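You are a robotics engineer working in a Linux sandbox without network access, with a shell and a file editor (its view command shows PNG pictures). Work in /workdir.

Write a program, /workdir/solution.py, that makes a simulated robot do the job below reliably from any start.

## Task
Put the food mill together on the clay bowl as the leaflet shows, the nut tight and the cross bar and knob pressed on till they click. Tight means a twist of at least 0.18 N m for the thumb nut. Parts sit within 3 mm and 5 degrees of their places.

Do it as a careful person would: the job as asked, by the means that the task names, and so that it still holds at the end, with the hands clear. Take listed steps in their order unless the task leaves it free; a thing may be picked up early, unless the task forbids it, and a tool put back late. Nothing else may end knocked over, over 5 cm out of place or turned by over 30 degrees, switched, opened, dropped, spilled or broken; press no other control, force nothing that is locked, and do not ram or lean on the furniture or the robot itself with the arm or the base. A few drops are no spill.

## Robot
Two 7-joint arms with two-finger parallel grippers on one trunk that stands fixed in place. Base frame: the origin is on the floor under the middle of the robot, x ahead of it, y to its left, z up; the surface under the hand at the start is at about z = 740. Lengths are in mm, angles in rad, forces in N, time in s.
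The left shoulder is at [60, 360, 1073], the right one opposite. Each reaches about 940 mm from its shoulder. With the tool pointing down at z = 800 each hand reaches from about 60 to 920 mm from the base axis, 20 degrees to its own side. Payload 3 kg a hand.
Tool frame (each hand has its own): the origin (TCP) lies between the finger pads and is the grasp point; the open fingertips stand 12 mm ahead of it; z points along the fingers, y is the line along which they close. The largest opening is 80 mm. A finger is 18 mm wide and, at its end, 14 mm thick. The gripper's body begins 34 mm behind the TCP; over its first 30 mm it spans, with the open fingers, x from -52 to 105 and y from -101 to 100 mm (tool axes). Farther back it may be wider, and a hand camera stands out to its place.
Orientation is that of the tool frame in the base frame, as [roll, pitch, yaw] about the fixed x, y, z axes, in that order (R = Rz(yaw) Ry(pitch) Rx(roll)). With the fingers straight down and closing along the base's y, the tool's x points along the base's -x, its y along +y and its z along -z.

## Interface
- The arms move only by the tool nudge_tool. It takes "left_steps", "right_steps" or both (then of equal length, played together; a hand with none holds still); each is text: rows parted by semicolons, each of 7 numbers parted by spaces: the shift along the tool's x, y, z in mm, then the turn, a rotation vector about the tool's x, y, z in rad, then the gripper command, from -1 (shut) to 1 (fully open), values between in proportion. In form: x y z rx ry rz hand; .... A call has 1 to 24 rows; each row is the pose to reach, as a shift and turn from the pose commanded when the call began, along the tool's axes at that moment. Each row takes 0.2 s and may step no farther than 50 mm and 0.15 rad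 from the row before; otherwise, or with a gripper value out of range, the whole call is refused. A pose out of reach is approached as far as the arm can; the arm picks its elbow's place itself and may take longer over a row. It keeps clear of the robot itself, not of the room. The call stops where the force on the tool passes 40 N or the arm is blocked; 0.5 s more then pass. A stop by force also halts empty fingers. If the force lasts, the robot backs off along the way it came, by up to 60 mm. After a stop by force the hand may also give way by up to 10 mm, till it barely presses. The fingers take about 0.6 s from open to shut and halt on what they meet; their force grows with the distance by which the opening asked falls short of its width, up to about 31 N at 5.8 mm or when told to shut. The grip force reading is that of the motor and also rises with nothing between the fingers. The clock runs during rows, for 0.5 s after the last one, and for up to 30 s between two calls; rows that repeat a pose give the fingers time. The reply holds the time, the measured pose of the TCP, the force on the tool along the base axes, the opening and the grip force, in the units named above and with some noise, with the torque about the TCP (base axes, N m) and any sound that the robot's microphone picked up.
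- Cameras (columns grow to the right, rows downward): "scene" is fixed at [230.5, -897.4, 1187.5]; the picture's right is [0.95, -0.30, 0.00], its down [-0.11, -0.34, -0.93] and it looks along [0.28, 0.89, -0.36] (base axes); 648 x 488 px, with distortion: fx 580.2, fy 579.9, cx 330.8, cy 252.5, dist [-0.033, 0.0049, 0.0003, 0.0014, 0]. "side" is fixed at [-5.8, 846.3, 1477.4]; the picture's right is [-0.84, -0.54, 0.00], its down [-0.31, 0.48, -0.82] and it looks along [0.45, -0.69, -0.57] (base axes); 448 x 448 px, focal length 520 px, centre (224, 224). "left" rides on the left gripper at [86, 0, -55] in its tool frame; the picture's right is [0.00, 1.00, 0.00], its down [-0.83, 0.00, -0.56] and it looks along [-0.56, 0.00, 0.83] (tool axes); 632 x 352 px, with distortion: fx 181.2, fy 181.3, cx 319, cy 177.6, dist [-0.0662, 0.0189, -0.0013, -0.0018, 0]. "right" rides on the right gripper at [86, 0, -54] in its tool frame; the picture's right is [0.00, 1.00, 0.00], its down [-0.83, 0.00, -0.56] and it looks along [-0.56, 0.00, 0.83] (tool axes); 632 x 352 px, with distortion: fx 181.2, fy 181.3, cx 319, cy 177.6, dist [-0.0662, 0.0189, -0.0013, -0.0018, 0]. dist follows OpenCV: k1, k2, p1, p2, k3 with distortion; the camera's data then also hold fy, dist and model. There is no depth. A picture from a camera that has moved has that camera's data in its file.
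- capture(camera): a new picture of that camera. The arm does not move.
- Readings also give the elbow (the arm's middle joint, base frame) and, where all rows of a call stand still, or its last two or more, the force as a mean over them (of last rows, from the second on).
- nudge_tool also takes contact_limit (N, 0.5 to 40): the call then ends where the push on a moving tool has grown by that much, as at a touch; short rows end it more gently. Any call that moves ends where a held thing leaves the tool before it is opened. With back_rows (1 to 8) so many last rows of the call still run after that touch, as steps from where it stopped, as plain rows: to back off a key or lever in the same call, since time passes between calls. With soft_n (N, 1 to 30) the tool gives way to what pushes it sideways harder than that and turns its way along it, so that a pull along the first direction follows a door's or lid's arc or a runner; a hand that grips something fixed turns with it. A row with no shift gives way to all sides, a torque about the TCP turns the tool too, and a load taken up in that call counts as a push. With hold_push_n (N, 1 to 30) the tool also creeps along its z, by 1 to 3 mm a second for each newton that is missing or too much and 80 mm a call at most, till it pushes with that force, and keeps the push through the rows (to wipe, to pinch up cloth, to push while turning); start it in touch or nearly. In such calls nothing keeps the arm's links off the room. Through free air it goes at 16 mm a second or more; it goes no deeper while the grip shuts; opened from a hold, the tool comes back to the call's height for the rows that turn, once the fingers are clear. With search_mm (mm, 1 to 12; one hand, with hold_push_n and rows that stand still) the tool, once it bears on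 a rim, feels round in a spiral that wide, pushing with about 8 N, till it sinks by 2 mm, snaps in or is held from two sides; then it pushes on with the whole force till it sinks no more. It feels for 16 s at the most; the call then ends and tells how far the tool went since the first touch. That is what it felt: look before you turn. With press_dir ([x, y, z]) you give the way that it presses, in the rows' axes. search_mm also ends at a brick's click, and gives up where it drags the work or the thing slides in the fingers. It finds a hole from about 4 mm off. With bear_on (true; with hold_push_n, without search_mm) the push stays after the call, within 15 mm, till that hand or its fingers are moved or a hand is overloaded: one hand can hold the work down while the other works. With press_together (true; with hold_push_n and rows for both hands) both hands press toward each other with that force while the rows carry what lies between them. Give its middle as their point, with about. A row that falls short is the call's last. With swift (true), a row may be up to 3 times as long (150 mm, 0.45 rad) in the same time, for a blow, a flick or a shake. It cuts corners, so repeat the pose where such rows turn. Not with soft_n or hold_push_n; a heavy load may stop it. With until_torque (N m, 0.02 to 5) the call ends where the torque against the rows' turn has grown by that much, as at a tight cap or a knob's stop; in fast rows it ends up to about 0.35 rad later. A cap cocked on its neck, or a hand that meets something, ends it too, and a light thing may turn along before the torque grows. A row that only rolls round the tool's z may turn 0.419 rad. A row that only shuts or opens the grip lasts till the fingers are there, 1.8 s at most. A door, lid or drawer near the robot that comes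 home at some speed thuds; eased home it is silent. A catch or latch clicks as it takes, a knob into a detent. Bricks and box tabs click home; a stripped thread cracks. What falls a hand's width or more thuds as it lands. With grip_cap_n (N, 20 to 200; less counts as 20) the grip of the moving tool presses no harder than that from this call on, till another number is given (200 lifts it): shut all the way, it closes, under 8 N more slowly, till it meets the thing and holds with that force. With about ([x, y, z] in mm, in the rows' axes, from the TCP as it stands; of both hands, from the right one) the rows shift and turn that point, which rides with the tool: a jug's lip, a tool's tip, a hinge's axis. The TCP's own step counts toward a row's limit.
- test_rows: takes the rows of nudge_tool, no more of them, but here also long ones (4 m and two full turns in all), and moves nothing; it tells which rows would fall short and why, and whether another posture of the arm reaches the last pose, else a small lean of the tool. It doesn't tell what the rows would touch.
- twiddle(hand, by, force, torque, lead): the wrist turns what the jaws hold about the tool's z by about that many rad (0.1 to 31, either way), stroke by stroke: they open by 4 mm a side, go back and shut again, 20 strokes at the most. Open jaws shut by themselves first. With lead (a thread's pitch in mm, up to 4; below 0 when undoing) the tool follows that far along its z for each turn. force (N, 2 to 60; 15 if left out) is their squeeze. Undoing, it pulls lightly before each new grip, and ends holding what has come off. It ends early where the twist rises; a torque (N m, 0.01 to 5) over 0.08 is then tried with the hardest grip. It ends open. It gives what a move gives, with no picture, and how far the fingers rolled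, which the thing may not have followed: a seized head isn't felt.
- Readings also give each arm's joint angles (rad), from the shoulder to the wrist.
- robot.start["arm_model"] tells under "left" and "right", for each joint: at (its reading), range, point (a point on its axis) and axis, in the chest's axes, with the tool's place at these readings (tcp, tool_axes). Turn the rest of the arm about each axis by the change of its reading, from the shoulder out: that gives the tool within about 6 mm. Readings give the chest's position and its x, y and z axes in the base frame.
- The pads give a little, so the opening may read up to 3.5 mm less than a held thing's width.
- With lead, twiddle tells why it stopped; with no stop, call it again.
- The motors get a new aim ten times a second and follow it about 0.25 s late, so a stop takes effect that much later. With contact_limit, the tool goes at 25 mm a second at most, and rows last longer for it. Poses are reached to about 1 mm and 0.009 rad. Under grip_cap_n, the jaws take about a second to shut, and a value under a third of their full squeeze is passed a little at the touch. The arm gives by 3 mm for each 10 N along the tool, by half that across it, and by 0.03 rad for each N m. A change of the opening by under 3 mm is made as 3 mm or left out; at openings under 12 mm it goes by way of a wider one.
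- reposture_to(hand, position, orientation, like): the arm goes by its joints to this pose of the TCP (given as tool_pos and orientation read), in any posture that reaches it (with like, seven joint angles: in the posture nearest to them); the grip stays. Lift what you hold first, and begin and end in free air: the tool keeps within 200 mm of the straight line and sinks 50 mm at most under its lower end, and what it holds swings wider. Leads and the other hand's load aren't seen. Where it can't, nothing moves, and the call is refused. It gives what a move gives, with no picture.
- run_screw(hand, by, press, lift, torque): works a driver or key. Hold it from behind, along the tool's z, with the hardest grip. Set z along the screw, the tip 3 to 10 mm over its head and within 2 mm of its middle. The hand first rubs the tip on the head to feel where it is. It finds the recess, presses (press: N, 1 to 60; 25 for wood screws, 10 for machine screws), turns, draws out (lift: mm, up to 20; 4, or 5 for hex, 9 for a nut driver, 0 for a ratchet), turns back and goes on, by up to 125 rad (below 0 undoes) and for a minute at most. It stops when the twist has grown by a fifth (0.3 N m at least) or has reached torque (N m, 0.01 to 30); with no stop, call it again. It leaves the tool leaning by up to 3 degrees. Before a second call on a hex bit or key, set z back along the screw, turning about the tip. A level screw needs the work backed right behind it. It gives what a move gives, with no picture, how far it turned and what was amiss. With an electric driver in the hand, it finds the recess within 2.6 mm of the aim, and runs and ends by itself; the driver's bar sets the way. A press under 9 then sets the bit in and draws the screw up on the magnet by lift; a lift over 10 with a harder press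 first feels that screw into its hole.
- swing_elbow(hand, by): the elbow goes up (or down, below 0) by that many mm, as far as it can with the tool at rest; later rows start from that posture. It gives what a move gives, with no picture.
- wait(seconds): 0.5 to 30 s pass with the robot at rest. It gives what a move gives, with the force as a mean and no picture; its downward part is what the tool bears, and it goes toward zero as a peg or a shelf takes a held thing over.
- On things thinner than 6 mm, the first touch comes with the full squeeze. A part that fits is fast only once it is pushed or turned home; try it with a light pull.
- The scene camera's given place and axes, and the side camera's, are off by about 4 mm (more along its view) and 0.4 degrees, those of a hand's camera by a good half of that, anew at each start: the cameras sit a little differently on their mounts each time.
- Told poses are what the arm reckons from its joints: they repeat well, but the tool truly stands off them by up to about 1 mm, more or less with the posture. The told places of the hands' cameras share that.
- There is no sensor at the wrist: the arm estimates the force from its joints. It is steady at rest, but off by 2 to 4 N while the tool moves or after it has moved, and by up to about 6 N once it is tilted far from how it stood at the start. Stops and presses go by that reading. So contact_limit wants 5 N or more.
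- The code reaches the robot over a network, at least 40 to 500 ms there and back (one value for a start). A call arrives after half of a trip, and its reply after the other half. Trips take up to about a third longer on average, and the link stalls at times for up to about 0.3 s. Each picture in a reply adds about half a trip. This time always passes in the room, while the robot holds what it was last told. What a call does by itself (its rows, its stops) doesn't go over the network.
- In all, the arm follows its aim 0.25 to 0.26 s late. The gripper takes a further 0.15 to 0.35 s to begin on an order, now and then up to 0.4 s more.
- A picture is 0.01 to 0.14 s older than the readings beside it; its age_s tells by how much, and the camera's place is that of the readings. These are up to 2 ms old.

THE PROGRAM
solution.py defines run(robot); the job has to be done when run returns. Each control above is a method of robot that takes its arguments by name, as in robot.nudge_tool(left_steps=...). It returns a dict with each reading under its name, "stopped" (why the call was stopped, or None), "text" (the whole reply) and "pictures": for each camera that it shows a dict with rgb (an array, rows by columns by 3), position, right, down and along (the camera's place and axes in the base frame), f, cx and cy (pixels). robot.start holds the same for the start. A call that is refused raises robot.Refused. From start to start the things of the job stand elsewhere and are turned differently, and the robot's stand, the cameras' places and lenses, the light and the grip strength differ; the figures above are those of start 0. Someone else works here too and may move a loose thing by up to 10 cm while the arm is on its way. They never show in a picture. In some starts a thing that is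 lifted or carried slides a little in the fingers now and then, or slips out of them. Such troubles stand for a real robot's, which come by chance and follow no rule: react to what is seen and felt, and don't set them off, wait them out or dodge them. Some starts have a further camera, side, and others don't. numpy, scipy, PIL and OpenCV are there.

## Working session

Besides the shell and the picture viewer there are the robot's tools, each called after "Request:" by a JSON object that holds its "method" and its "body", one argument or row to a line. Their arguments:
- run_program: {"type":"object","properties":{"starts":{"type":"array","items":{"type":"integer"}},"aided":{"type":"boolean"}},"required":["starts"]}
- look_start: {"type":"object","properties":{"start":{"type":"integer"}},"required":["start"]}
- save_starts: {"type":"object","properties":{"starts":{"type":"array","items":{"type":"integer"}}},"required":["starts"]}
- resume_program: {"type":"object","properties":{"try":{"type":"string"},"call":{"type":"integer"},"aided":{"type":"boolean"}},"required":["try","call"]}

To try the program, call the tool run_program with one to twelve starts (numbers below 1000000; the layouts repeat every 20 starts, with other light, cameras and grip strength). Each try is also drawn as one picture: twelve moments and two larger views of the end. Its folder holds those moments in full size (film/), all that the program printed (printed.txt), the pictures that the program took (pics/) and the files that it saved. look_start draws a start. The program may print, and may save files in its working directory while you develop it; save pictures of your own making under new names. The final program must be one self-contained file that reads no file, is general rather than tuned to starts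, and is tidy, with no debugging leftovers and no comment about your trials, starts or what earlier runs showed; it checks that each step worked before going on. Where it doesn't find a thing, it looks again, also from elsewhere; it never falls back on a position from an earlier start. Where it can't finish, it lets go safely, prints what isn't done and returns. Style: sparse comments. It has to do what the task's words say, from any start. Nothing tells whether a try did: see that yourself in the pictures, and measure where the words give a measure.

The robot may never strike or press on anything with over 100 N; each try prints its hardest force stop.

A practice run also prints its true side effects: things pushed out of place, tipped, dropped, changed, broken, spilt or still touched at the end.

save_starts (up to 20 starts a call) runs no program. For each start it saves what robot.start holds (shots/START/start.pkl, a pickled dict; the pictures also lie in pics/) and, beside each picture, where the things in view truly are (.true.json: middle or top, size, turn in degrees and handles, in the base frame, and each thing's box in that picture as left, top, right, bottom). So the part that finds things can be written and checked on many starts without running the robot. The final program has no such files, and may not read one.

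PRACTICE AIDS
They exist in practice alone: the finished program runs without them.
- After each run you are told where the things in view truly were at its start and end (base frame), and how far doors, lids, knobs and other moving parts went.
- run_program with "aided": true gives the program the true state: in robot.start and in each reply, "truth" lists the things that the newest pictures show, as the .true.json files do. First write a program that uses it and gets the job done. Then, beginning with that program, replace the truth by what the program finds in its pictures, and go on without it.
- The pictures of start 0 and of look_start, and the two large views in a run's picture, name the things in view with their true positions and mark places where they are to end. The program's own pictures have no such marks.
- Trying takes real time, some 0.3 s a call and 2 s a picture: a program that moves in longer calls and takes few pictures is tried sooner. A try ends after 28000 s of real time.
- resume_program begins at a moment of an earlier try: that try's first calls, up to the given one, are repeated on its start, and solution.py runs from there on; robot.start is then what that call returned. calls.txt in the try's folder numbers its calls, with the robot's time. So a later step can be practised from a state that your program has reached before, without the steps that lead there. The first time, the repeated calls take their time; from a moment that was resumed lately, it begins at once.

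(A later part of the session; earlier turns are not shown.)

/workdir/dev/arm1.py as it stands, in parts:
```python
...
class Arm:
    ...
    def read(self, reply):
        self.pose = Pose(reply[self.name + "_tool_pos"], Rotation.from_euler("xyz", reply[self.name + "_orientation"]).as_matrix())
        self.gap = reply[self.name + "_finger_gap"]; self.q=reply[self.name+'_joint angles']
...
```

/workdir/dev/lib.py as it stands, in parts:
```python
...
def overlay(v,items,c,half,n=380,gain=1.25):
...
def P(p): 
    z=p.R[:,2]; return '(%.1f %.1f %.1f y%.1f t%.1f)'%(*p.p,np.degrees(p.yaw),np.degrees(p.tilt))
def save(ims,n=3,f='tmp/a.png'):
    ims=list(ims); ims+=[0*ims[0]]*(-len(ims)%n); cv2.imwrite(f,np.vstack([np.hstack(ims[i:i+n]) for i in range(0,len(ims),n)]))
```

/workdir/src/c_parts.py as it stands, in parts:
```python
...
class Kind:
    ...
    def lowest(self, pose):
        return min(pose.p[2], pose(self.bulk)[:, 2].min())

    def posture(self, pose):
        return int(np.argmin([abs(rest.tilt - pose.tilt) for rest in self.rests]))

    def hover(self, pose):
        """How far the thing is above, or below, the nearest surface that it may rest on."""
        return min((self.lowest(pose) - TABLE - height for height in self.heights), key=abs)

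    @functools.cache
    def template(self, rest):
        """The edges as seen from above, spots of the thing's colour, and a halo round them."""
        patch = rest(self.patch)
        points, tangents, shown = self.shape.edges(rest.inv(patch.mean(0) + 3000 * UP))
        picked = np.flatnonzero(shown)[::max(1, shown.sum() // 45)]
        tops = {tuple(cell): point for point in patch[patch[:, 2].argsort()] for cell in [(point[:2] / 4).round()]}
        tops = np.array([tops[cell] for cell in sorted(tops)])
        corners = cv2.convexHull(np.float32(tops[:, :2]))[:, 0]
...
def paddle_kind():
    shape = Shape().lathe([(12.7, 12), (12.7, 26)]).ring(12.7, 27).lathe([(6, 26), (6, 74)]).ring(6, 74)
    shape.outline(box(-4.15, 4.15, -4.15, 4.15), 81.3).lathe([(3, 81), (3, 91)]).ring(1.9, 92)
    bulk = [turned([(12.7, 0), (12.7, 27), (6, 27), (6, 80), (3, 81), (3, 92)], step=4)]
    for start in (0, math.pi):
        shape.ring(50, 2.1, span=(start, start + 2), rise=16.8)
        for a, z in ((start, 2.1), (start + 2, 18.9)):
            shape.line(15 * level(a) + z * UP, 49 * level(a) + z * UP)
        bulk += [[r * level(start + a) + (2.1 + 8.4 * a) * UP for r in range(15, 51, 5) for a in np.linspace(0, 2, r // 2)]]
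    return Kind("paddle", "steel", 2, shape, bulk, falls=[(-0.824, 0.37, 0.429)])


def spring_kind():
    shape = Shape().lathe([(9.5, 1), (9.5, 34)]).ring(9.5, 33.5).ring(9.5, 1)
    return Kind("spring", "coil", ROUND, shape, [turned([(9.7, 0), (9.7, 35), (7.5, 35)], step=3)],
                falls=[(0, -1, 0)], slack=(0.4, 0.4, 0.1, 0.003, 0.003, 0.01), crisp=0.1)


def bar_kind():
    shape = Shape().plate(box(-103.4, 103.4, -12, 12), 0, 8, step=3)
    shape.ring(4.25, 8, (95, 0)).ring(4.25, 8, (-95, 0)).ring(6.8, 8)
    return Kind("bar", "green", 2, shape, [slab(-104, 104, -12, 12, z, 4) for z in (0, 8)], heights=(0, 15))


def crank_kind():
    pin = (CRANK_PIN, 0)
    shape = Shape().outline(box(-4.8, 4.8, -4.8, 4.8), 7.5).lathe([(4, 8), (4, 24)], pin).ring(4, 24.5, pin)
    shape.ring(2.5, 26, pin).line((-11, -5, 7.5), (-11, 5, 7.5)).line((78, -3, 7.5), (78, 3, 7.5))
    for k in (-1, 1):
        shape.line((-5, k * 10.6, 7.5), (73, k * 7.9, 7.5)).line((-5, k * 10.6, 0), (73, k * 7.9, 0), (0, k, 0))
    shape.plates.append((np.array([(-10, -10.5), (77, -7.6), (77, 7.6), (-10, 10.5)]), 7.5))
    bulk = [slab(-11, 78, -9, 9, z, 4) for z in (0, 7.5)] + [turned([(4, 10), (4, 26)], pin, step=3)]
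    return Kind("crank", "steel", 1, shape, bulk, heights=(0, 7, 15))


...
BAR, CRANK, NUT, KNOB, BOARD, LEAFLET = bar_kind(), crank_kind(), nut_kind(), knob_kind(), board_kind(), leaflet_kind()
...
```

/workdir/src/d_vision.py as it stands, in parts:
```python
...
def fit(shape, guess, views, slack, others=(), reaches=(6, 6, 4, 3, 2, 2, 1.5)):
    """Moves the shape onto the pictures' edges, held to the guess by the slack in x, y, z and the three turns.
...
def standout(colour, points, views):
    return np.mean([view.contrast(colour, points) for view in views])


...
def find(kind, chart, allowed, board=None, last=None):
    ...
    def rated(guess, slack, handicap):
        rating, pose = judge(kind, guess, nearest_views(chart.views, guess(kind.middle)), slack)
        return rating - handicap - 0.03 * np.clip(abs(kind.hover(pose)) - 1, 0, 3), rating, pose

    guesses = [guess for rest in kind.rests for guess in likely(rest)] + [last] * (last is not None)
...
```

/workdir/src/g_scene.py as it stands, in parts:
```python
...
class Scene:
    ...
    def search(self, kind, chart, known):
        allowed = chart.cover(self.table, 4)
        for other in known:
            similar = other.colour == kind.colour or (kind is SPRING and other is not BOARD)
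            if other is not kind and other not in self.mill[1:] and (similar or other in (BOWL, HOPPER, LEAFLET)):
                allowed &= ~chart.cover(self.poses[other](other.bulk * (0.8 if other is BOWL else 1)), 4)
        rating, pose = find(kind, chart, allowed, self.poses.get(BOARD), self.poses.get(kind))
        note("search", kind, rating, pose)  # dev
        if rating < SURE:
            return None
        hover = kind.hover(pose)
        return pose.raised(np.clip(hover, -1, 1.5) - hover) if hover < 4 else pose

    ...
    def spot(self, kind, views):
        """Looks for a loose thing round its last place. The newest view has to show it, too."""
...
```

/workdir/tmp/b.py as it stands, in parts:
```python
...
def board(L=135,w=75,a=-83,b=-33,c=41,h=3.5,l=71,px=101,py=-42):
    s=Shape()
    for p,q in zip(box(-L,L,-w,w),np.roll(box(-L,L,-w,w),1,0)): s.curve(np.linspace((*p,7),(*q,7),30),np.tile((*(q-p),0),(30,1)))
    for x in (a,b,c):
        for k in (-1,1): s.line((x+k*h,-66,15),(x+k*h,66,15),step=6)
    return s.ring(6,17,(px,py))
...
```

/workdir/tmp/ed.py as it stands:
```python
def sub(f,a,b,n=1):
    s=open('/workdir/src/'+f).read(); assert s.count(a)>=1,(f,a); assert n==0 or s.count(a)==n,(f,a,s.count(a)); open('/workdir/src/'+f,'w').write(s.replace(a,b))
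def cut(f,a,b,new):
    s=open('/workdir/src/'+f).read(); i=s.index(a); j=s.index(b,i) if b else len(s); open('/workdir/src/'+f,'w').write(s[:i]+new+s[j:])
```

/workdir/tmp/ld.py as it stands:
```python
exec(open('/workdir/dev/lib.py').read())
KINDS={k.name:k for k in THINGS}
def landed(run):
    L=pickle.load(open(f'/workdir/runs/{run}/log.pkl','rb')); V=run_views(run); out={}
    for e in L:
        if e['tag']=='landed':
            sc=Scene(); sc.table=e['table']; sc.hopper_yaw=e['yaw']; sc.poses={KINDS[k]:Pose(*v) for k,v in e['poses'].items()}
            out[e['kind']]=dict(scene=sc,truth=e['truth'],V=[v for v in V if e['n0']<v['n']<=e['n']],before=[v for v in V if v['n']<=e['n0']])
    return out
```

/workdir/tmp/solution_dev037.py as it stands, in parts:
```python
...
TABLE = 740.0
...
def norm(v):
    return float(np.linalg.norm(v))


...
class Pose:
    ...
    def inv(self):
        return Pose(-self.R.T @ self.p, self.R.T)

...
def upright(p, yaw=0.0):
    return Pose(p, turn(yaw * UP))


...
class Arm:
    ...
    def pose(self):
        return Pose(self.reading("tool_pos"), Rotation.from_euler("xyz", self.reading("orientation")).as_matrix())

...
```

```bash
cd /workdir && cp -r src src_bak_045 && cat > tmp/e1.py <<'EOF'
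exec(open('/workdir/tmp/ed.py').read())
cut('c_parts.py','    def hover(self, pose):','    @functools.cache','''    def hover(self, pose, board):
        """How far the thing is above, or below, the nearest surface that it may rest on."""
        on_board = board is not None and (np.abs(board.inv(pose(self.middle))[:2]) < (125, 65)).all()
        return min((self.lowest(pose) - TABLE - height for height in self.heights[int(on_board):] or [0]), key=abs)

''')
sub('c_parts.py','''falls=[(0, -1, 0)], slack=(0.4''','''heights=(0, 7, 15), falls=[(0, -1, 0)], slack=(0.4''')
sub('c_parts.py','heights=(0, 15))','heights=(0, 7, 15))')
sub('c_parts.py','falls=[(-0.824, 0.37, 0.429)])','falls=[(-0.824, 0.37, 0.429)], crisp=1.25)')
sub('d_vision.py','''        return rating - handicap - 0.03 * np.clip(abs(kind.hover(pose)) - 1, 0, 3), rating, pose
''','''        hover = kind.hover(pose, board)
        return rating - handicap - 0.03 * np.clip(hover - 1, 0, 3) - 0.06 * np.clip(-hover - 1.5, 0, 3), rating, pose
''')
sub('g_scene.py','hover = kind.hover(pose)','hover = kind.hover(pose, self.poses.get(BOARD))')
EOF
python3 tmp/e1.py; cat > tmp/l3.py <<'EOF'
exec(open('/workdir/tmp/ld.py').read())
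R={}
def note(tag,k,r,p=None,*a): R[k]=(r,p)
for run in sys.argv[1:]:
  for k,d in landed(run).items():
    t=d['truth'][k]; sc=d['scene']; kind=KINDS[k]
    c=np.array(t['centre'],float)
    sc.poses[kind]=upright((*c[:2]+(12,-9),740)); ok=sc.spot(kind,[v['v'] for v in d['V'][:3]]); r,p=R[kind]
    if p is None: print(run,k,'none'); continue
    b=p(kind.bulk); e=p(kind.middle)-c
    print(run,k,ok,'%.2f'%r,'tilt %.0f/%s'%(np.degrees(p.tilt),t['tilt']),'z %.0f..%.0f/%s'%(kind.lowest(p),b[:,2].max(),t['foot_top_z']),'err %.1f'%norm(e[:2]),'<<<' if not ok or abs(np.degrees(p.tilt)-t['tilt'])>8 or abs(kind.lowest(p)-t['foot_top_z'][0])>4 else '',flush=True)
EOF
(python3 tmp/l3.py 042_start7{0,1,2,3,4} > tmp/l3a.txt 2>&1 & python3 tmp/l3.py 043_start7{5,6,7,8,9} > tmp/l3b.txt 2>&1; wait); cat tmp/l3a.txt tmp/l3b.txt
```

```text
042_start70 knob True 1.16 tilt 0/0 z 741..779/[740.0, 778.0] err 0.7 
042_start70 nut True 1.07 tilt 0/0 z 740..755/[740.0, 755.0] err 1.4 
042_start70 crank True 0.89 tilt 1/0 z 740..766/[740.0, 766.0] err 1.4 
042_start70 bar True 1.06 tilt 0/0 z 754..763/[755.0, 763.0] err 1.0 
042_start70 spring True 0.67 tilt 90/90 z 740..759/[737.0, 762.0] err 1.3 
042_start70 paddle True 0.73 tilt 0/0 z 740..832/[740.0, 832.0] err 0.8 
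042_start70 sieve True 1.18 tilt 0/0 z 741..762/[740.0, 761.0] err 0.4 
042_start70 hopper True 0.94 tilt 1/0 z 741..823/[740.0, 821.0] err 0.6 
042_start71 knob True 1.22 tilt 0/0 z 740..779/[740.0, 778.0] err 0.5 
042_start71 nut True 0.82 tilt 90/90 z 740..765/[735.0, 769.0] err 3.1 <<<
042_start71 crank True 1.04 tilt 0/0 z 741..767/[740.0, 766.0] err 1.6 
042_start71 bar True 1.16 tilt 0/0 z 755..763/[755.0, 763.0] err 0.7 
042_start71 spring True 0.96 tilt 0/0 z 740..775/[740.0, 775.0] err 1.1 
042_start71 paddle True 0.97 tilt 0/0 z 740..832/[740.0, 832.0] err 0.7 
042_start71 sieve True 1.18 tilt 0/0 z 741..762/[740.0, 761.0] err 0.9 
042_start71 hopper True 1.04 tilt 1/0 z 740..822/[740.0, 821.0] err 0.8 
042_start72 knob True 1.18 tilt 0/0 z 740..778/[740.0, 778.0] err 0.7 
042_start72 nut True 1.07 tilt 0/0 z 740..755/[740.0, 755.0] err 0.6 
042_start72 crank True 0.89 tilt 0/0 z 747..774/[747.0, 773.0] err 0.6 
042_start72 bar False 0.48 tilt 21/26 z 739..759/[740.0, 837.0] err 23.0 <<<
042_start72 spring True 0.80 tilt 0/0 z 740..775/[740.0, 775.0] err 1.6 
042_start72 paddle True 0.58 tilt 115/116 z 740..823/[683.0, 841.0] err 2.5 <<<
042_start72 sieve True 1.15 tilt 0/0 z 740..761/[740.0, 761.0] err 1.3 
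042_start72 hopper True 1.08 tilt 1/0 z 740..822/[740.0, 821.0] err 2.5 
042_start73 knob True 1.19 tilt 0/0 z 741..779/[740.0, 778.0] err 1.3 
042_start73 nut True 1.12 tilt 0/0 z 740..755/[740.0, 755.0] err 1.2 
042_start73 crank True 1.07 tilt 0/0 z 756..782/[755.0, 781.0] err 2.3 
042_start73 bar True 1.12 tilt 0/180 z 755..763/[755.0, 763.0] err 1.8 <<<
042_start73 spring True 0.87 tilt 90/90 z 740..759/[740.0, 759.0] err 0.8 
042_start73 paddle True 0.85 tilt 0/0 z 740..832/[740.0, 832.0] err 1.8 
042_start73 sieve True 1.16 tilt 0/0 z 741..762/[740.0, 761.0] err 2.1 
042_start74 knob True 1.15 tilt 81/80 z 739..771/[735.0, 774.0] err 1.5 <<<
042_start74 nut True 1.03 tilt 0/0 z 740..755/[740.0, 755.0] err 2.1 
042_start74 crank True 1.11 tilt 12/9 z 746..784/[747.0, 786.0] err 1.5 
042_start74 bar True 1.07 tilt 0/0 z 754..762/[755.0, 763.0] err 1.8 
043_start75 knob True 1.06 tilt 0/0 z 741..779/[740.0, 778.0] err 1.6 
043_start75 crank True 0.91 tilt 0/0 z 740..766/[740.0, 766.0] err 2.4 
043_start75 bar True 1.15 tilt 0/0 z 754..763/[755.0, 763.0] err 1.8 
043_start76 knob True 0.99 tilt 0/0 z 741..779/[740.0, 778.0] err 0.5 
043_start76 nut True 0.97 tilt 0/0 z 741..756/[740.0, 755.0] err 0.3 
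043_start76 crank True 0.91 tilt 0/0 z 741..767/[740.0, 766.0] err 1.9 
043_start77 knob True 1.08 tilt 0/0 z 740..778/[740.0, 778.0] err 1.8 
043_start77 nut True 1.07 tilt 0/0 z 740..755/[740.0, 755.0] err 1.1 
043_start77 crank True 0.91 tilt 0/0 z 741..767/[740.0, 766.0] err 0.7 
043_start77 bar True 1.19 tilt 0/0 z 755..763/[755.0, 763.0] err 1.6 
043_start77 spring True 0.84 tilt 90/90 z 747..766/[744.0, 769.0] err 2.1 
043_start77 sieve True 1.17 tilt 0/0 z 740..762/[740.0, 761.0] err 1.4 
043_start78 knob True 1.20 tilt 81/80 z 740..772/[731.0, 778.0] err 0.5 <<<
043_start78 nut True 1.03 tilt 180/180 z 739..754/[740.0, 755.0] err 0.3 
043_start78 crank True 1.00 tilt 0/0 z 740..766/[740.0, 766.0] err 0.8 
043_start78 bar True 1.27 tilt 0/0 z 754..763/[755.0, 763.0] err 1.8 
043_start78 spring True 0.81 tilt 90/90 z 755..774/[755.0, 774.0] err 2.7 
043_start78 paddle True 0.86 tilt 0/0 z 740..832/[740.0, 832.0] err 1.2 
043_start78 sieve True 1.17 tilt 0/0 z 740..761/[740.0, 761.0] err 1.3 
043_start78 hopper True 1.10 tilt 0/0 z 740..822/[740.0, 821.0] err 2.3 
043_start79 knob True 1.21 tilt 0/0 z 741..779/[740.0, 778.0] err 0.8 
043_start79 nut True 1.02 tilt 180/0 z 739..755/[740.0, 755.0] err 20.4 <<<
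043_start79 crank True 1.05 tilt 0/0 z 740..766/[740.0, 766.0] err 2.0 
043_start79 bar True 1.18 tilt 1/0 z 754..763/[755.0, 763.0] err 3.5 
043_start79 spring True 1.02 tilt 0/0 z 747..782/[747.0, 782.0] err 90.2 
```

```bash
cd /workdir && cat > tmp/l4.py <<'EOF'
exec(open('/workdir/tmp/ld.py').read())
def judge(kind,guess,views,slack,others=(),reaches=(6,6,4,3,2,2,1.5)):
    s,p=fit(kind.shape,guess,views,slack,others,reaches); c=standout(kind.colour,p(kind.patch),views)
    print('   g',P(guess),'->',P(p),'sup %.2f col %.2f hover %.1f'%(s,c,kind.hover(p,sc.poses.get(BOARD))),slack[2])
    return kind.crisp*s+(1.5-kind.crisp)*c,p
ims=[]
for run,k in (('043_start79','nut'),('043_start79','spring'),('042_start72','bar')):
    d=landed(run)[k]; t=d['truth'][k]; print(run,k,t,[v['T'].get(k,{}).get('centre') for v in d['V']]); sc=d['scene']; kind=KINDS[k]
    sc.poses[kind]=upright((*t['centre'][:2],740)); print(sc.spot(kind,[v['v'] for v in d['V'][:3]]))
    ims+=[overlay(v['v'],[(kind.shape,sc.poses[kind])],sc.poses[kind](kind.middle),40 if k!='bar' else 140) for v in d['V'][:3]]
save(ims)
EOF
python3 tmp/l4.py
```

```text
043_start79 nut {'name': 'thumb nut', 'centre': [739.0, -194.0, 747.0], 'size': [26.0, 26.0, 15.0], 'yaw': -7.0, 'tilt': 0, 'foot_top_z': [740.0, 755.0]} [None, None, None]
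   g (759.0 -198.0 740.0 y0.0 t0.0) -> (759.0 -197.6 736.5 y-0.0 t0.1) sup 0.71 col 0.71 hover -3.6 2
   g (679.0 -330.0 740.0 y0.0 t0.0) -> (678.7 -331.9 737.5 y-0.0 t0.0) sup 0.21 col 0.00 hover -2.5 2
   g (579.0 -174.0 747.0 y0.0 t0.0) -> (580.9 -172.8 746.8 y-0.0 t0.0) sup 0.17 col 0.24 hover -0.2 2
   g (579.0 -68.0 747.0 y0.0 t0.0) -> (576.0 -70.2 748.4 y-0.0 t0.1) sup 0.19 col -0.06 hover 1.3 2
   g (679.5 -288.2 752.8 y-60.0 t90.0) -> (677.2 -293.3 752.9 y-67.5 t89.9) sup 0.14 col 0.00 hover 0.1 2
   g (745.7 -197.3 752.8 y100.0 t90.0) -> (748.0 -199.5 748.8 y102.3 t90.1) sup 0.26 col 0.79 hover -4.0 2
   g (595.7 -183.3 759.8 y100.0 t90.0) -> (595.7 -176.8 760.0 y102.5 t89.9) sup 0.19 col -0.03 hover 0.2 2
   g (604.4 -120.7 759.8 y-80.0 t90.0) -> (603.4 -123.7 759.5 y-72.7 t89.9) sup 0.16 col -0.02 hover -0.3 2
   g (666.6 -295.8 752.8 y120.0 t90.0) -> (663.8 -290.8 751.7 y123.6 t90.1) sup 0.12 col -0.00 hover -1.1 2
   g (760.4 -194.7 752.8 y-80.0 t90.0) -> (762.8 -197.1 752.0 y-79.5 t90.1) sup 0.21 col 0.70 hover -0.8 2
   g (610.4 -180.7 759.8 y-80.0 t90.0) -> (610.5 -175.6 759.1 y-80.7 t90.0) sup 0.15 col -0.07 hover -0.7 2
   g (589.7 -123.3 759.8 y100.0 t90.0) -> (584.2 -122.1 760.2 y101.1 t90.0) sup 0.20 col -0.04 hover 0.4 2
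   g (759.0 -198.0 755.0 y0.0 t180.0) -> (758.9 -197.7 754.5 y-153.6 t179.8) sup 0.66 col 0.71 hover -0.5 2
   g (679.0 -332.0 755.0 y0.0 t180.0) -> (678.5 -333.6 752.4 y-34.0 t180.0) sup 0.22 col 0.00 hover -2.6 2
   g (581.0 -188.0 762.0 y0.0 t180.0) -> (579.4 -186.9 762.2 y-150.9 t179.9) sup 0.15 col 0.15 hover 0.2 2
   g (579.0 -174.0 762.0 y0.0 t180.0) -> (579.6 -175.3 761.7 y-74.0 t180.0) sup 0.14 col 0.27 hover -0.3 2
   g (739.0 -194.0 740.0 y0.0 t0.0) -> (741.7 -195.8 740.2 y0.0 t0.0) sup 0.06 col 0.04 hover 0.2 2
   g (759.0 -198.0 740.0 y0.0 t0.0) -> (760.1 -197.0 736.2 y-0.0 t5.0) sup 0.74 col 0.72 hover -4.4 5
   g (679.0 -330.0 740.0 y0.0 t0.0) -> (678.1 -331.5 735.6 y0.0 t18.1) sup 0.30 col 0.00 hover -6.7 5
   g (579.0 -174.0 747.0 y0.0 t0.0) -> (575.8 -173.1 747.0 y-0.0 t12.0) sup 0.22 col 0.27 hover -1.5 5
   g (579.0 -68.0 747.0 y0.0 t0.0) -> (576.9 -70.0 750.4 y0.0 t3.7) sup 0.16 col -0.08 hover 2.9 5
   g (679.5 -288.2 752.8 y-60.0 t90.0) -> (676.1 -288.2 751.1 y-71.2 t83.9) sup 0.19 col -0.00 hover -1.2 5
   g (745.7 -197.3 752.8 y100.0 t90.0) -> (748.1 -200.1 744.8 y102.5 t77.0) sup 0.33 col 0.71 hover -6.7 5
   g (595.7 -183.3 759.8 y100.0 t90.0) -> (592.0 -180.5 752.1 y103.1 t106.2) sup 0.49 col -0.03 hover -4.4 5
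   g (604.4 -120.7 759.8 y-80.0 t90.0) -> (600.1 -121.3 752.4 y-78.8 t74.2) sup 0.38 col 0.00 hover 1.2 5
   g (666.6 -295.8 752.8 y120.0 t90.0) -> (663.9 -297.8 751.7 y118.6 t105.0) sup 0.20 col -0.00 hover -4.5 5
   g (760.4 -194.7 752.8 y-80.0 t90.0) -> (760.6 -197.7 755.3 y-69.9 t104.4) sup 0.28 col 0.59 hover -0.8 5
   g (610.4 -180.7 759.8 y-80.0 t90.0) -> (607.0 -178.5 750.2 y-78.5 t73.2) sup 0.43 col -0.05 hover -0.9 5
   g (589.7 -123.3 759.8 y100.0 t90.0) -> (587.0 -121.0 766.9 y99.7 t96.5) sup 0.23 col -0.02 hover 5.5 5
   g (759.0 -198.0 755.0 y0.0 t180.0) -> (758.7 -197.9 754.5 y-127.5 t174.6) sup 0.70 col 0.72 hover -1.6 5
   g (679.0 -332.0 755.0 y0.0 t180.0) -> (679.2 -335.6 751.0 y-107.2 t175.3) sup 0.22 col 0.00 hover -5.0 5
   g (581.0 -188.0 762.0 y0.0 t180.0) -> (581.3 -187.9 766.4 y-107.8 t175.7) sup 0.20 col 0.13 hover 3.5 5
   g (579.0 -174.0 762.0 y0.0 t180.0) -> (579.2 -172.8 765.3 y-162.2 t171.0) sup 0.16 col 0.27 hover 1.5 5
   g (739.0 -194.0 740.0 y0.0 t0.0) -> (741.1 -195.8 740.1 y0.0 t2.1) sup 0.05 col 0.03 hover -0.1 5
   g (758.9 -197.7 754.5 y-153.6 t179.8) -> (758.9 -197.7 754.5 y-153.6 t179.8) sup 0.67 col 0.74 hover -0.5 0.0
True
043_start79 spring {'name': 'mill spring', 'centre': [481.0, -259.0, 764.0], 'size': [20.0, 19.0, 35.0], 'yaw': -154.0, 'tilt': 0, 'foot_top_z': [747.0, 782.0]} [None, None, None]
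   g (633.0 -245.0 740.0 y0.0 t0.0) -> (632.9 -245.0 740.0 y-0.0 t0.0) sup 0.06 col 0.08 hover -0.0 0.1
   g (537.0 -187.0 747.0 y0.0 t0.0) -> (536.6 -187.3 747.0 y-0.0 t0.0) sup 0.39 col 0.69 hover -0.0 0.1
   g (535.0 -185.0 755.0 y0.0 t0.0) -> (535.6 -185.3 755.0 y0.0 t0.0) sup 0.35 col 0.62 hover -0.0 0.1
   g (400.3 -89.8 749.7 y-10.9 t90.0) -> (400.2 -89.8 749.7 y-11.0 t90.0) sup 0.08 col 0.10 hover 0.0 0.1
   g (555.5 -372.7 749.7 y-109.1 t90.0) -> (555.4 -372.7 749.7 y-109.1 t90.0) sup 0.05 col 0.08 hover 0.0 0.1
   g (545.9 -211.8 756.7 y-163.6 t90.0) -> (545.9 -211.9 756.7 y-163.5 t90.0) sup 0.14 col 0.46 hover 0.0 0.1
   g (530.5 -168.8 756.7 y21.8 t90.0) -> (530.3 -168.9 756.7 y21.6 t90.0) sup 0.16 col 0.43 hover 0.0 0.1
   g (528.5 -168.8 764.7 y21.8 t90.0) -> (528.4 -168.6 764.7 y21.6 t90.0) sup 0.19 col 0.47 hover -0.0 0.1
   g (543.9 -211.8 764.7 y-163.6 t90.0) -> (543.9 -211.9 764.7 y-163.6 t90.0) sup 0.14 col 0.48 hover 0.0 0.1
   g (481.0 -259.0 740.0 y0.0 t0.0) -> (480.7 -259.0 740.0 y0.0 t0.0) sup 0.10 col 0.01 hover -7.0 0.1
   g (536.1 -188.0 747.0 y-0.0 t0.0) -> (536.1 -188.0 747.0 y-0.0 t0.0) sup 0.47 col 0.69 hover -0.0 0.0
True
042_start72 bar {'name': 'cross bar', 'centre': [526.0, -38.0, 788.0], 'size': [208.0, 24.0, 8.0], 'yaw': -85.0, 'tilt': 26, 'foot_top_z': [740.0, 837.0]} [[526.0, -38.0, 788.0], [526.0, -38.0, 788.0], [526.0, -38.0, 788.0], [526.0, -38.0, 788.0], [526.0, -38.0, 788.0], [526.0, -38.0, 788.0], [526.0, -38.0, 788.0], [526.0, -38.0, 788.0], [526.0, -38.0, 788.0], [526.0, -38.0, 788.0], [526.0, -38.0, 788.0], [526.0, -38.0, 788.0], [526.0, -38.0, 788.0]]
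   g (548.0 -26.0 740.0 y82.5 t0.0) -> (546.4 -24.8 741.8 y83.3 t0.2) sup 0.22 col 0.41 hover 1.4 2
   g (538.0 -98.0 740.0 y82.5 t0.0) -> (534.9 -104.8 742.1 y81.5 t0.1) sup 0.16 col 0.33 hover 1.9 2
   g (520.0 -22.0 747.0 y97.5 t0.0) -> (522.6 -25.6 746.2 y96.8 t0.1) sup 0.16 col 0.22 hover -0.9 2
   g (442.0 -106.0 747.0 y176.2 t0.0) -> (443.4 -110.0 745.3 y178.6 t0.2) sup 0.34 col 0.04 hover -2.0 2
   g (520.0 -16.0 755.0 y97.5 t0.0) -> (521.4 -13.3 754.8 y97.1 t0.0) sup 0.15 col 0.22 hover -0.2 2
   g (518.0 -148.0 755.0 y78.7 t0.0) -> (523.3 -147.9 757.2 y81.9 t0.2) sup 0.20 col 0.28 hover 1.8 2
   g (526.0 -38.0 740.0 y0.0 t0.0) -> (519.5 -39.0 743.0 y-1.5 t0.3) sup 0.13 col 0.02 hover 2.4 2
   g (548.0 -26.0 740.0 y82.5 t0.0) -> (546.2 -24.9 744.9 y83.2 t20.6) sup 0.27 col 0.42 hover -1.2 5
   g (538.0 -98.0 740.0 y82.5 t0.0) -> (539.4 -113.8 736.4 y78.6 t23.9) sup 0.21 col 0.26 hover -34.8 5
   g (520.0 -22.0 747.0 y97.5 t0.0) -> (522.2 -26.4 745.6 y96.9 t5.4) sup 0.14 col 0.21 hover -3.1 5
   g (442.0 -106.0 747.0 y176.2 t0.0) -> (443.5 -110.5 745.2 y178.4 t2.1) sup 0.34 col 0.04 hover -2.5 5
   g (520.0 -16.0 755.0 y97.5 t0.0) -> (521.7 -13.8 754.7 y96.9 t0.3) sup 0.15 col 0.23 hover -0.5 5
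   g (518.0 -148.0 755.0 y78.7 t0.0) -> (524.5 -146.7 757.3 y82.5 t14.5) sup 0.18 col 0.29 hover -3.7 5
   g (526.0 -38.0 740.0 y0.0 t0.0) -> (519.0 -38.2 743.9 y-2.0 t7.3) sup 0.13 col 0.02 hover -0.3 5
False
```

View /workdir/tmp/a.png

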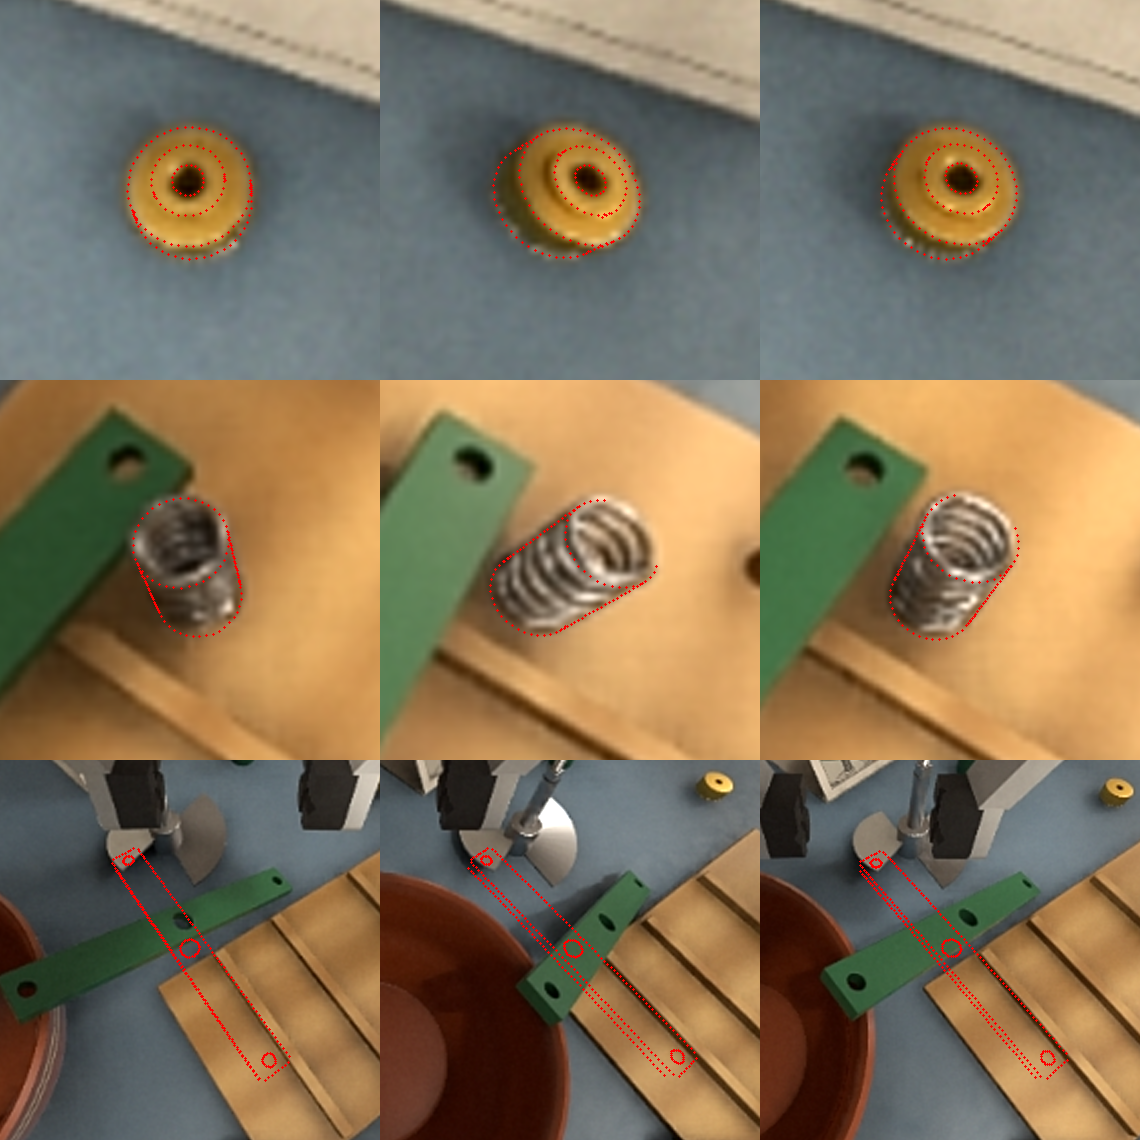

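```bash
cd /workdir && cat tmp/plan.py; (python3 tmp/cov.py 1 60 SIEVE0 CRANK0 PADDLE0 > tmp/c1.txt 2>&1 &  python3 tmp/cov.py 1 60 SPRING0 SPRING1 NUT0 NUT1 NUT2 KNOB1 BAR0 > tmp/c2.txt 2>&1; wait); cat tmp/c1.txt tmp/c2.txt
```

```text
exec(open('dev/lib.py').read())
TR=pickle.load(open('tmp/truth.pkl','rb'))
def note(*a): pass
class Fake:
    class Refused(Exception): pass
    def __init__(s): s.start={'chest position':np.array([0,0,1073.]),**{n+'_tool_pos':[400,0,1100] for n in ('left','right')},**{n+'_orientation':[3.14,0,3.14] for n in ('left','right')}}
def true_pose(k,t):
    R=turn(np.radians(t['yaw'])*UP)
    p=vec(*t['centre'])-R@k.middle; p[2]=t['foot_top_z'][0]; return Pose(p,R)
Arm.reaches=lambda s,*a:True
Job.make_way=lambda s,a:None
def load(s):
    job=Job(Fake()); sc=job.scene
    P,sc.table=pickle.load(open(f'tmp/scene{s}.pkl','rb')); sc.poses={k:Pose(*P[k.name]) for k in THINGS if k.name in P}
    for k in THINGS:
        if k not in sc.poses: sc.poses[k]=true_pose(k,TR[s][k.name])
        elif k is not SPRING and TR[s][k.name]['tilt']<2: sc.poses[k]=upright((*sc.poses[k].p[:2],TR[s][k.name]['foot_top_z'][0]),sc.poses[k].yaw)
    return job,sc
def show(k,o,t0):
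    c,arm,tool,grip,goal=o; grip=grip.pose
    return f" {k.name[:3]}{arm.name[0].upper()}"+(f" p{np.arcsin(-grip.R[2,0]):.1f}" if abs(grip.R[2,0])>.01 else '')+('>tab' if goal is not None and on_table(goal) else '')+f"({c:.0f}"+(f",{time.process_time()-t0:.0f}s)" if time.process_time()-t0>2 else ')')
if __name__=='__main__':
  for s in map(int,sys.argv[1:]):
    job,sc=load(s); t0=time.process_time(); out=f'{s}'
    try:
        for _ in range(3):
            sc.hopper_yaw=job.choose_hopper_yaw(); out+=f' yaw {np.degrees(sc.hopper_yaw):.0f} {time.process_time()-t0:.0f}s:'
            part=job.barred_part()
            if part is None: break
            t0=time.process_time(); o=job.plan(part); out+=' BARRED'+show(part.kind,o,t0); sc.poses[part.kind]=o.goal
        for k,part in PARTS.items():
            for _ in range(3):
                t0=time.process_time(); o=job.plan(part); sc.poses[k]=o.goal; out+=show(k,o,t0)
                if o.goal.p[2]>770: break
            sc.mill=[*(sc.mill or [BOWL]),k]
        o=job.takings(MILL_BY_BAR,sc.poses[BAR]); out+=' mill'+(show(BAR,o[0],time.process_time()) if o else ' NONE')
    except Trouble as e: out+=f' FAIL {e}'
    print(out,flush=True)
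SIEVE0 15 of 60
    0 (411.3 207.7 740.0 y-88.0 t0.0)  room 0 mill 124
    4 (569.7 143.2 740.0 y-56.8 t0.0)  room 0 mill 124
    5 (445.4 122.4 740.0 y-113.4 t0.0)  room 0 mill 130
    14 (405.5 104.6 740.0 y-67.5 t0.0)  room 0 mill 123
    15 (454.5 25.6 740.0 y92.7 t0.0)  room 0 mill 118
    16 (384.9 33.0 740.0 y135.8 t0.0)  room 0 mill 166
    6 (498.6 46.4 740.0 y0.6 t0.0)  room 0 mill 143
    15 (458.6 48.4 740.0 y42.6 t0.0)  room 0 mill 113
CRANK0 8 of 60
    2 (583.9 -30.3 740.0 y13.9 t0.0)  room 0 mill 101
    12 (490.8 63.3 740.0 y-147.1 t0.0)  room 0 mill 121
    2 (627.9 -60.1 740.0 y83.6 t0.0)  room 2 mill 116
    6 (606.2 -51.0 740.0 y-21.6 t0.0)  room 0 mill 82
    8 (448.8 22.3 740.0 y124.4 t0.0)  room 0 mill 151
    3 (566.1 216.7 740.0 y-99.4 t0.0)  room 1 mill 148
    10 (499.2 123.5 740.0 y107.9 t0.0)  room 7 mill 134
    12 (434.7 33.1 740.0 y75.4 t0.0)  room 0 mill 124
PADDLE0 2 of 60
    2 (417.2 15.2 740.0 y15.2 t0.0)  room 0 mill 116
    2 (382.1 23.7 740.0 y-11.2 t0.0)  room 0 mill 150
SPRING0 5 of 60
    5 (520.0 -13.8 740.0 y64.5 t0.0)  room 1 mill 116
    13 (708.8 0.2 740.0 y44.9 t0.0)  room 31 mill 140
    15 (576.5 -56.1 740.0 y159.8 t0.0)  room 0 mill 98
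    1 (383.8 165.0 740.0 y103.4 t0.0)  room 0 mill 140
    5 (533.8 -7.7 740.0 y-86.7 t0.0)  room 0 mill 105
SPRING1 13 of 60
    1 (423.7 150.2 749.7 y-66.1 t90.0)  room 9 mill 121
    5 (545.5 15.8 749.7 y-63.3 t90.0)  room 0 mill 92
    8 (466.9 -126.7 756.7 y-105.5 t90.0) ON room 9 mill 207
    13 (736.9 12.0 749.7 y-70.9 t90.0)  room 28 mill 138
    14 (470.4 -99.3 749.7 y-120.0 t90.0)  room 0 mill 83
    1 (340.9 143.9 749.7 y132.7 t90.0)  room 1 mill 171
    5 (539.3 16.4 749.7 y-61.1 t90.0)  room 0 mill 95
    10 (600.0 83.8 749.7 y131.1 t90.0)  room 1 mill 123
NUT0 1 of 60
    4 (719.4 67.3 740.0 y139.2 t0.0)  room 0 mill 112
NUT1 11 of 60
    3 (849.1 -121.5 752.8 y175.3 t90.0)  room 37 mill 287
    4 (691.7 41.1 752.8 y111.9 t90.0)  room 13 mill 132
    16 (664.4 -337.8 752.8 y-162.3 t90.0)  room 40 mill 371
    17 (711.7 -89.8 752.8 y32.2 t90.0)  room 11 mill 288
    3 (844.0 -180.3 752.8 y-166.3 t90.0)  room 41 mill 335
    7 (818.4 -150.8 752.8 y-156.8 t90.0)  room 25 mill 209
    16 (640.4 -252.6 752.8 y-163.0 t90.0)  room 59 mill 283
    17 (669.7 -85.9 752.8 y1.4 t90.0)  room 58 mill 269
NUT2 1 of 60
    4 (738.9 34.8 755.0 y0.0 t180.0)  room 27 mill 149
KNOB1 0 of 60
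BAR0 2 of 60
    17 (501.8 39.3 740.0 y107.6 t0.0)  room 10 mill 151
    19 (601.1 41.2 740.0 y102.0 t0.0)  room 0 mill 110
```

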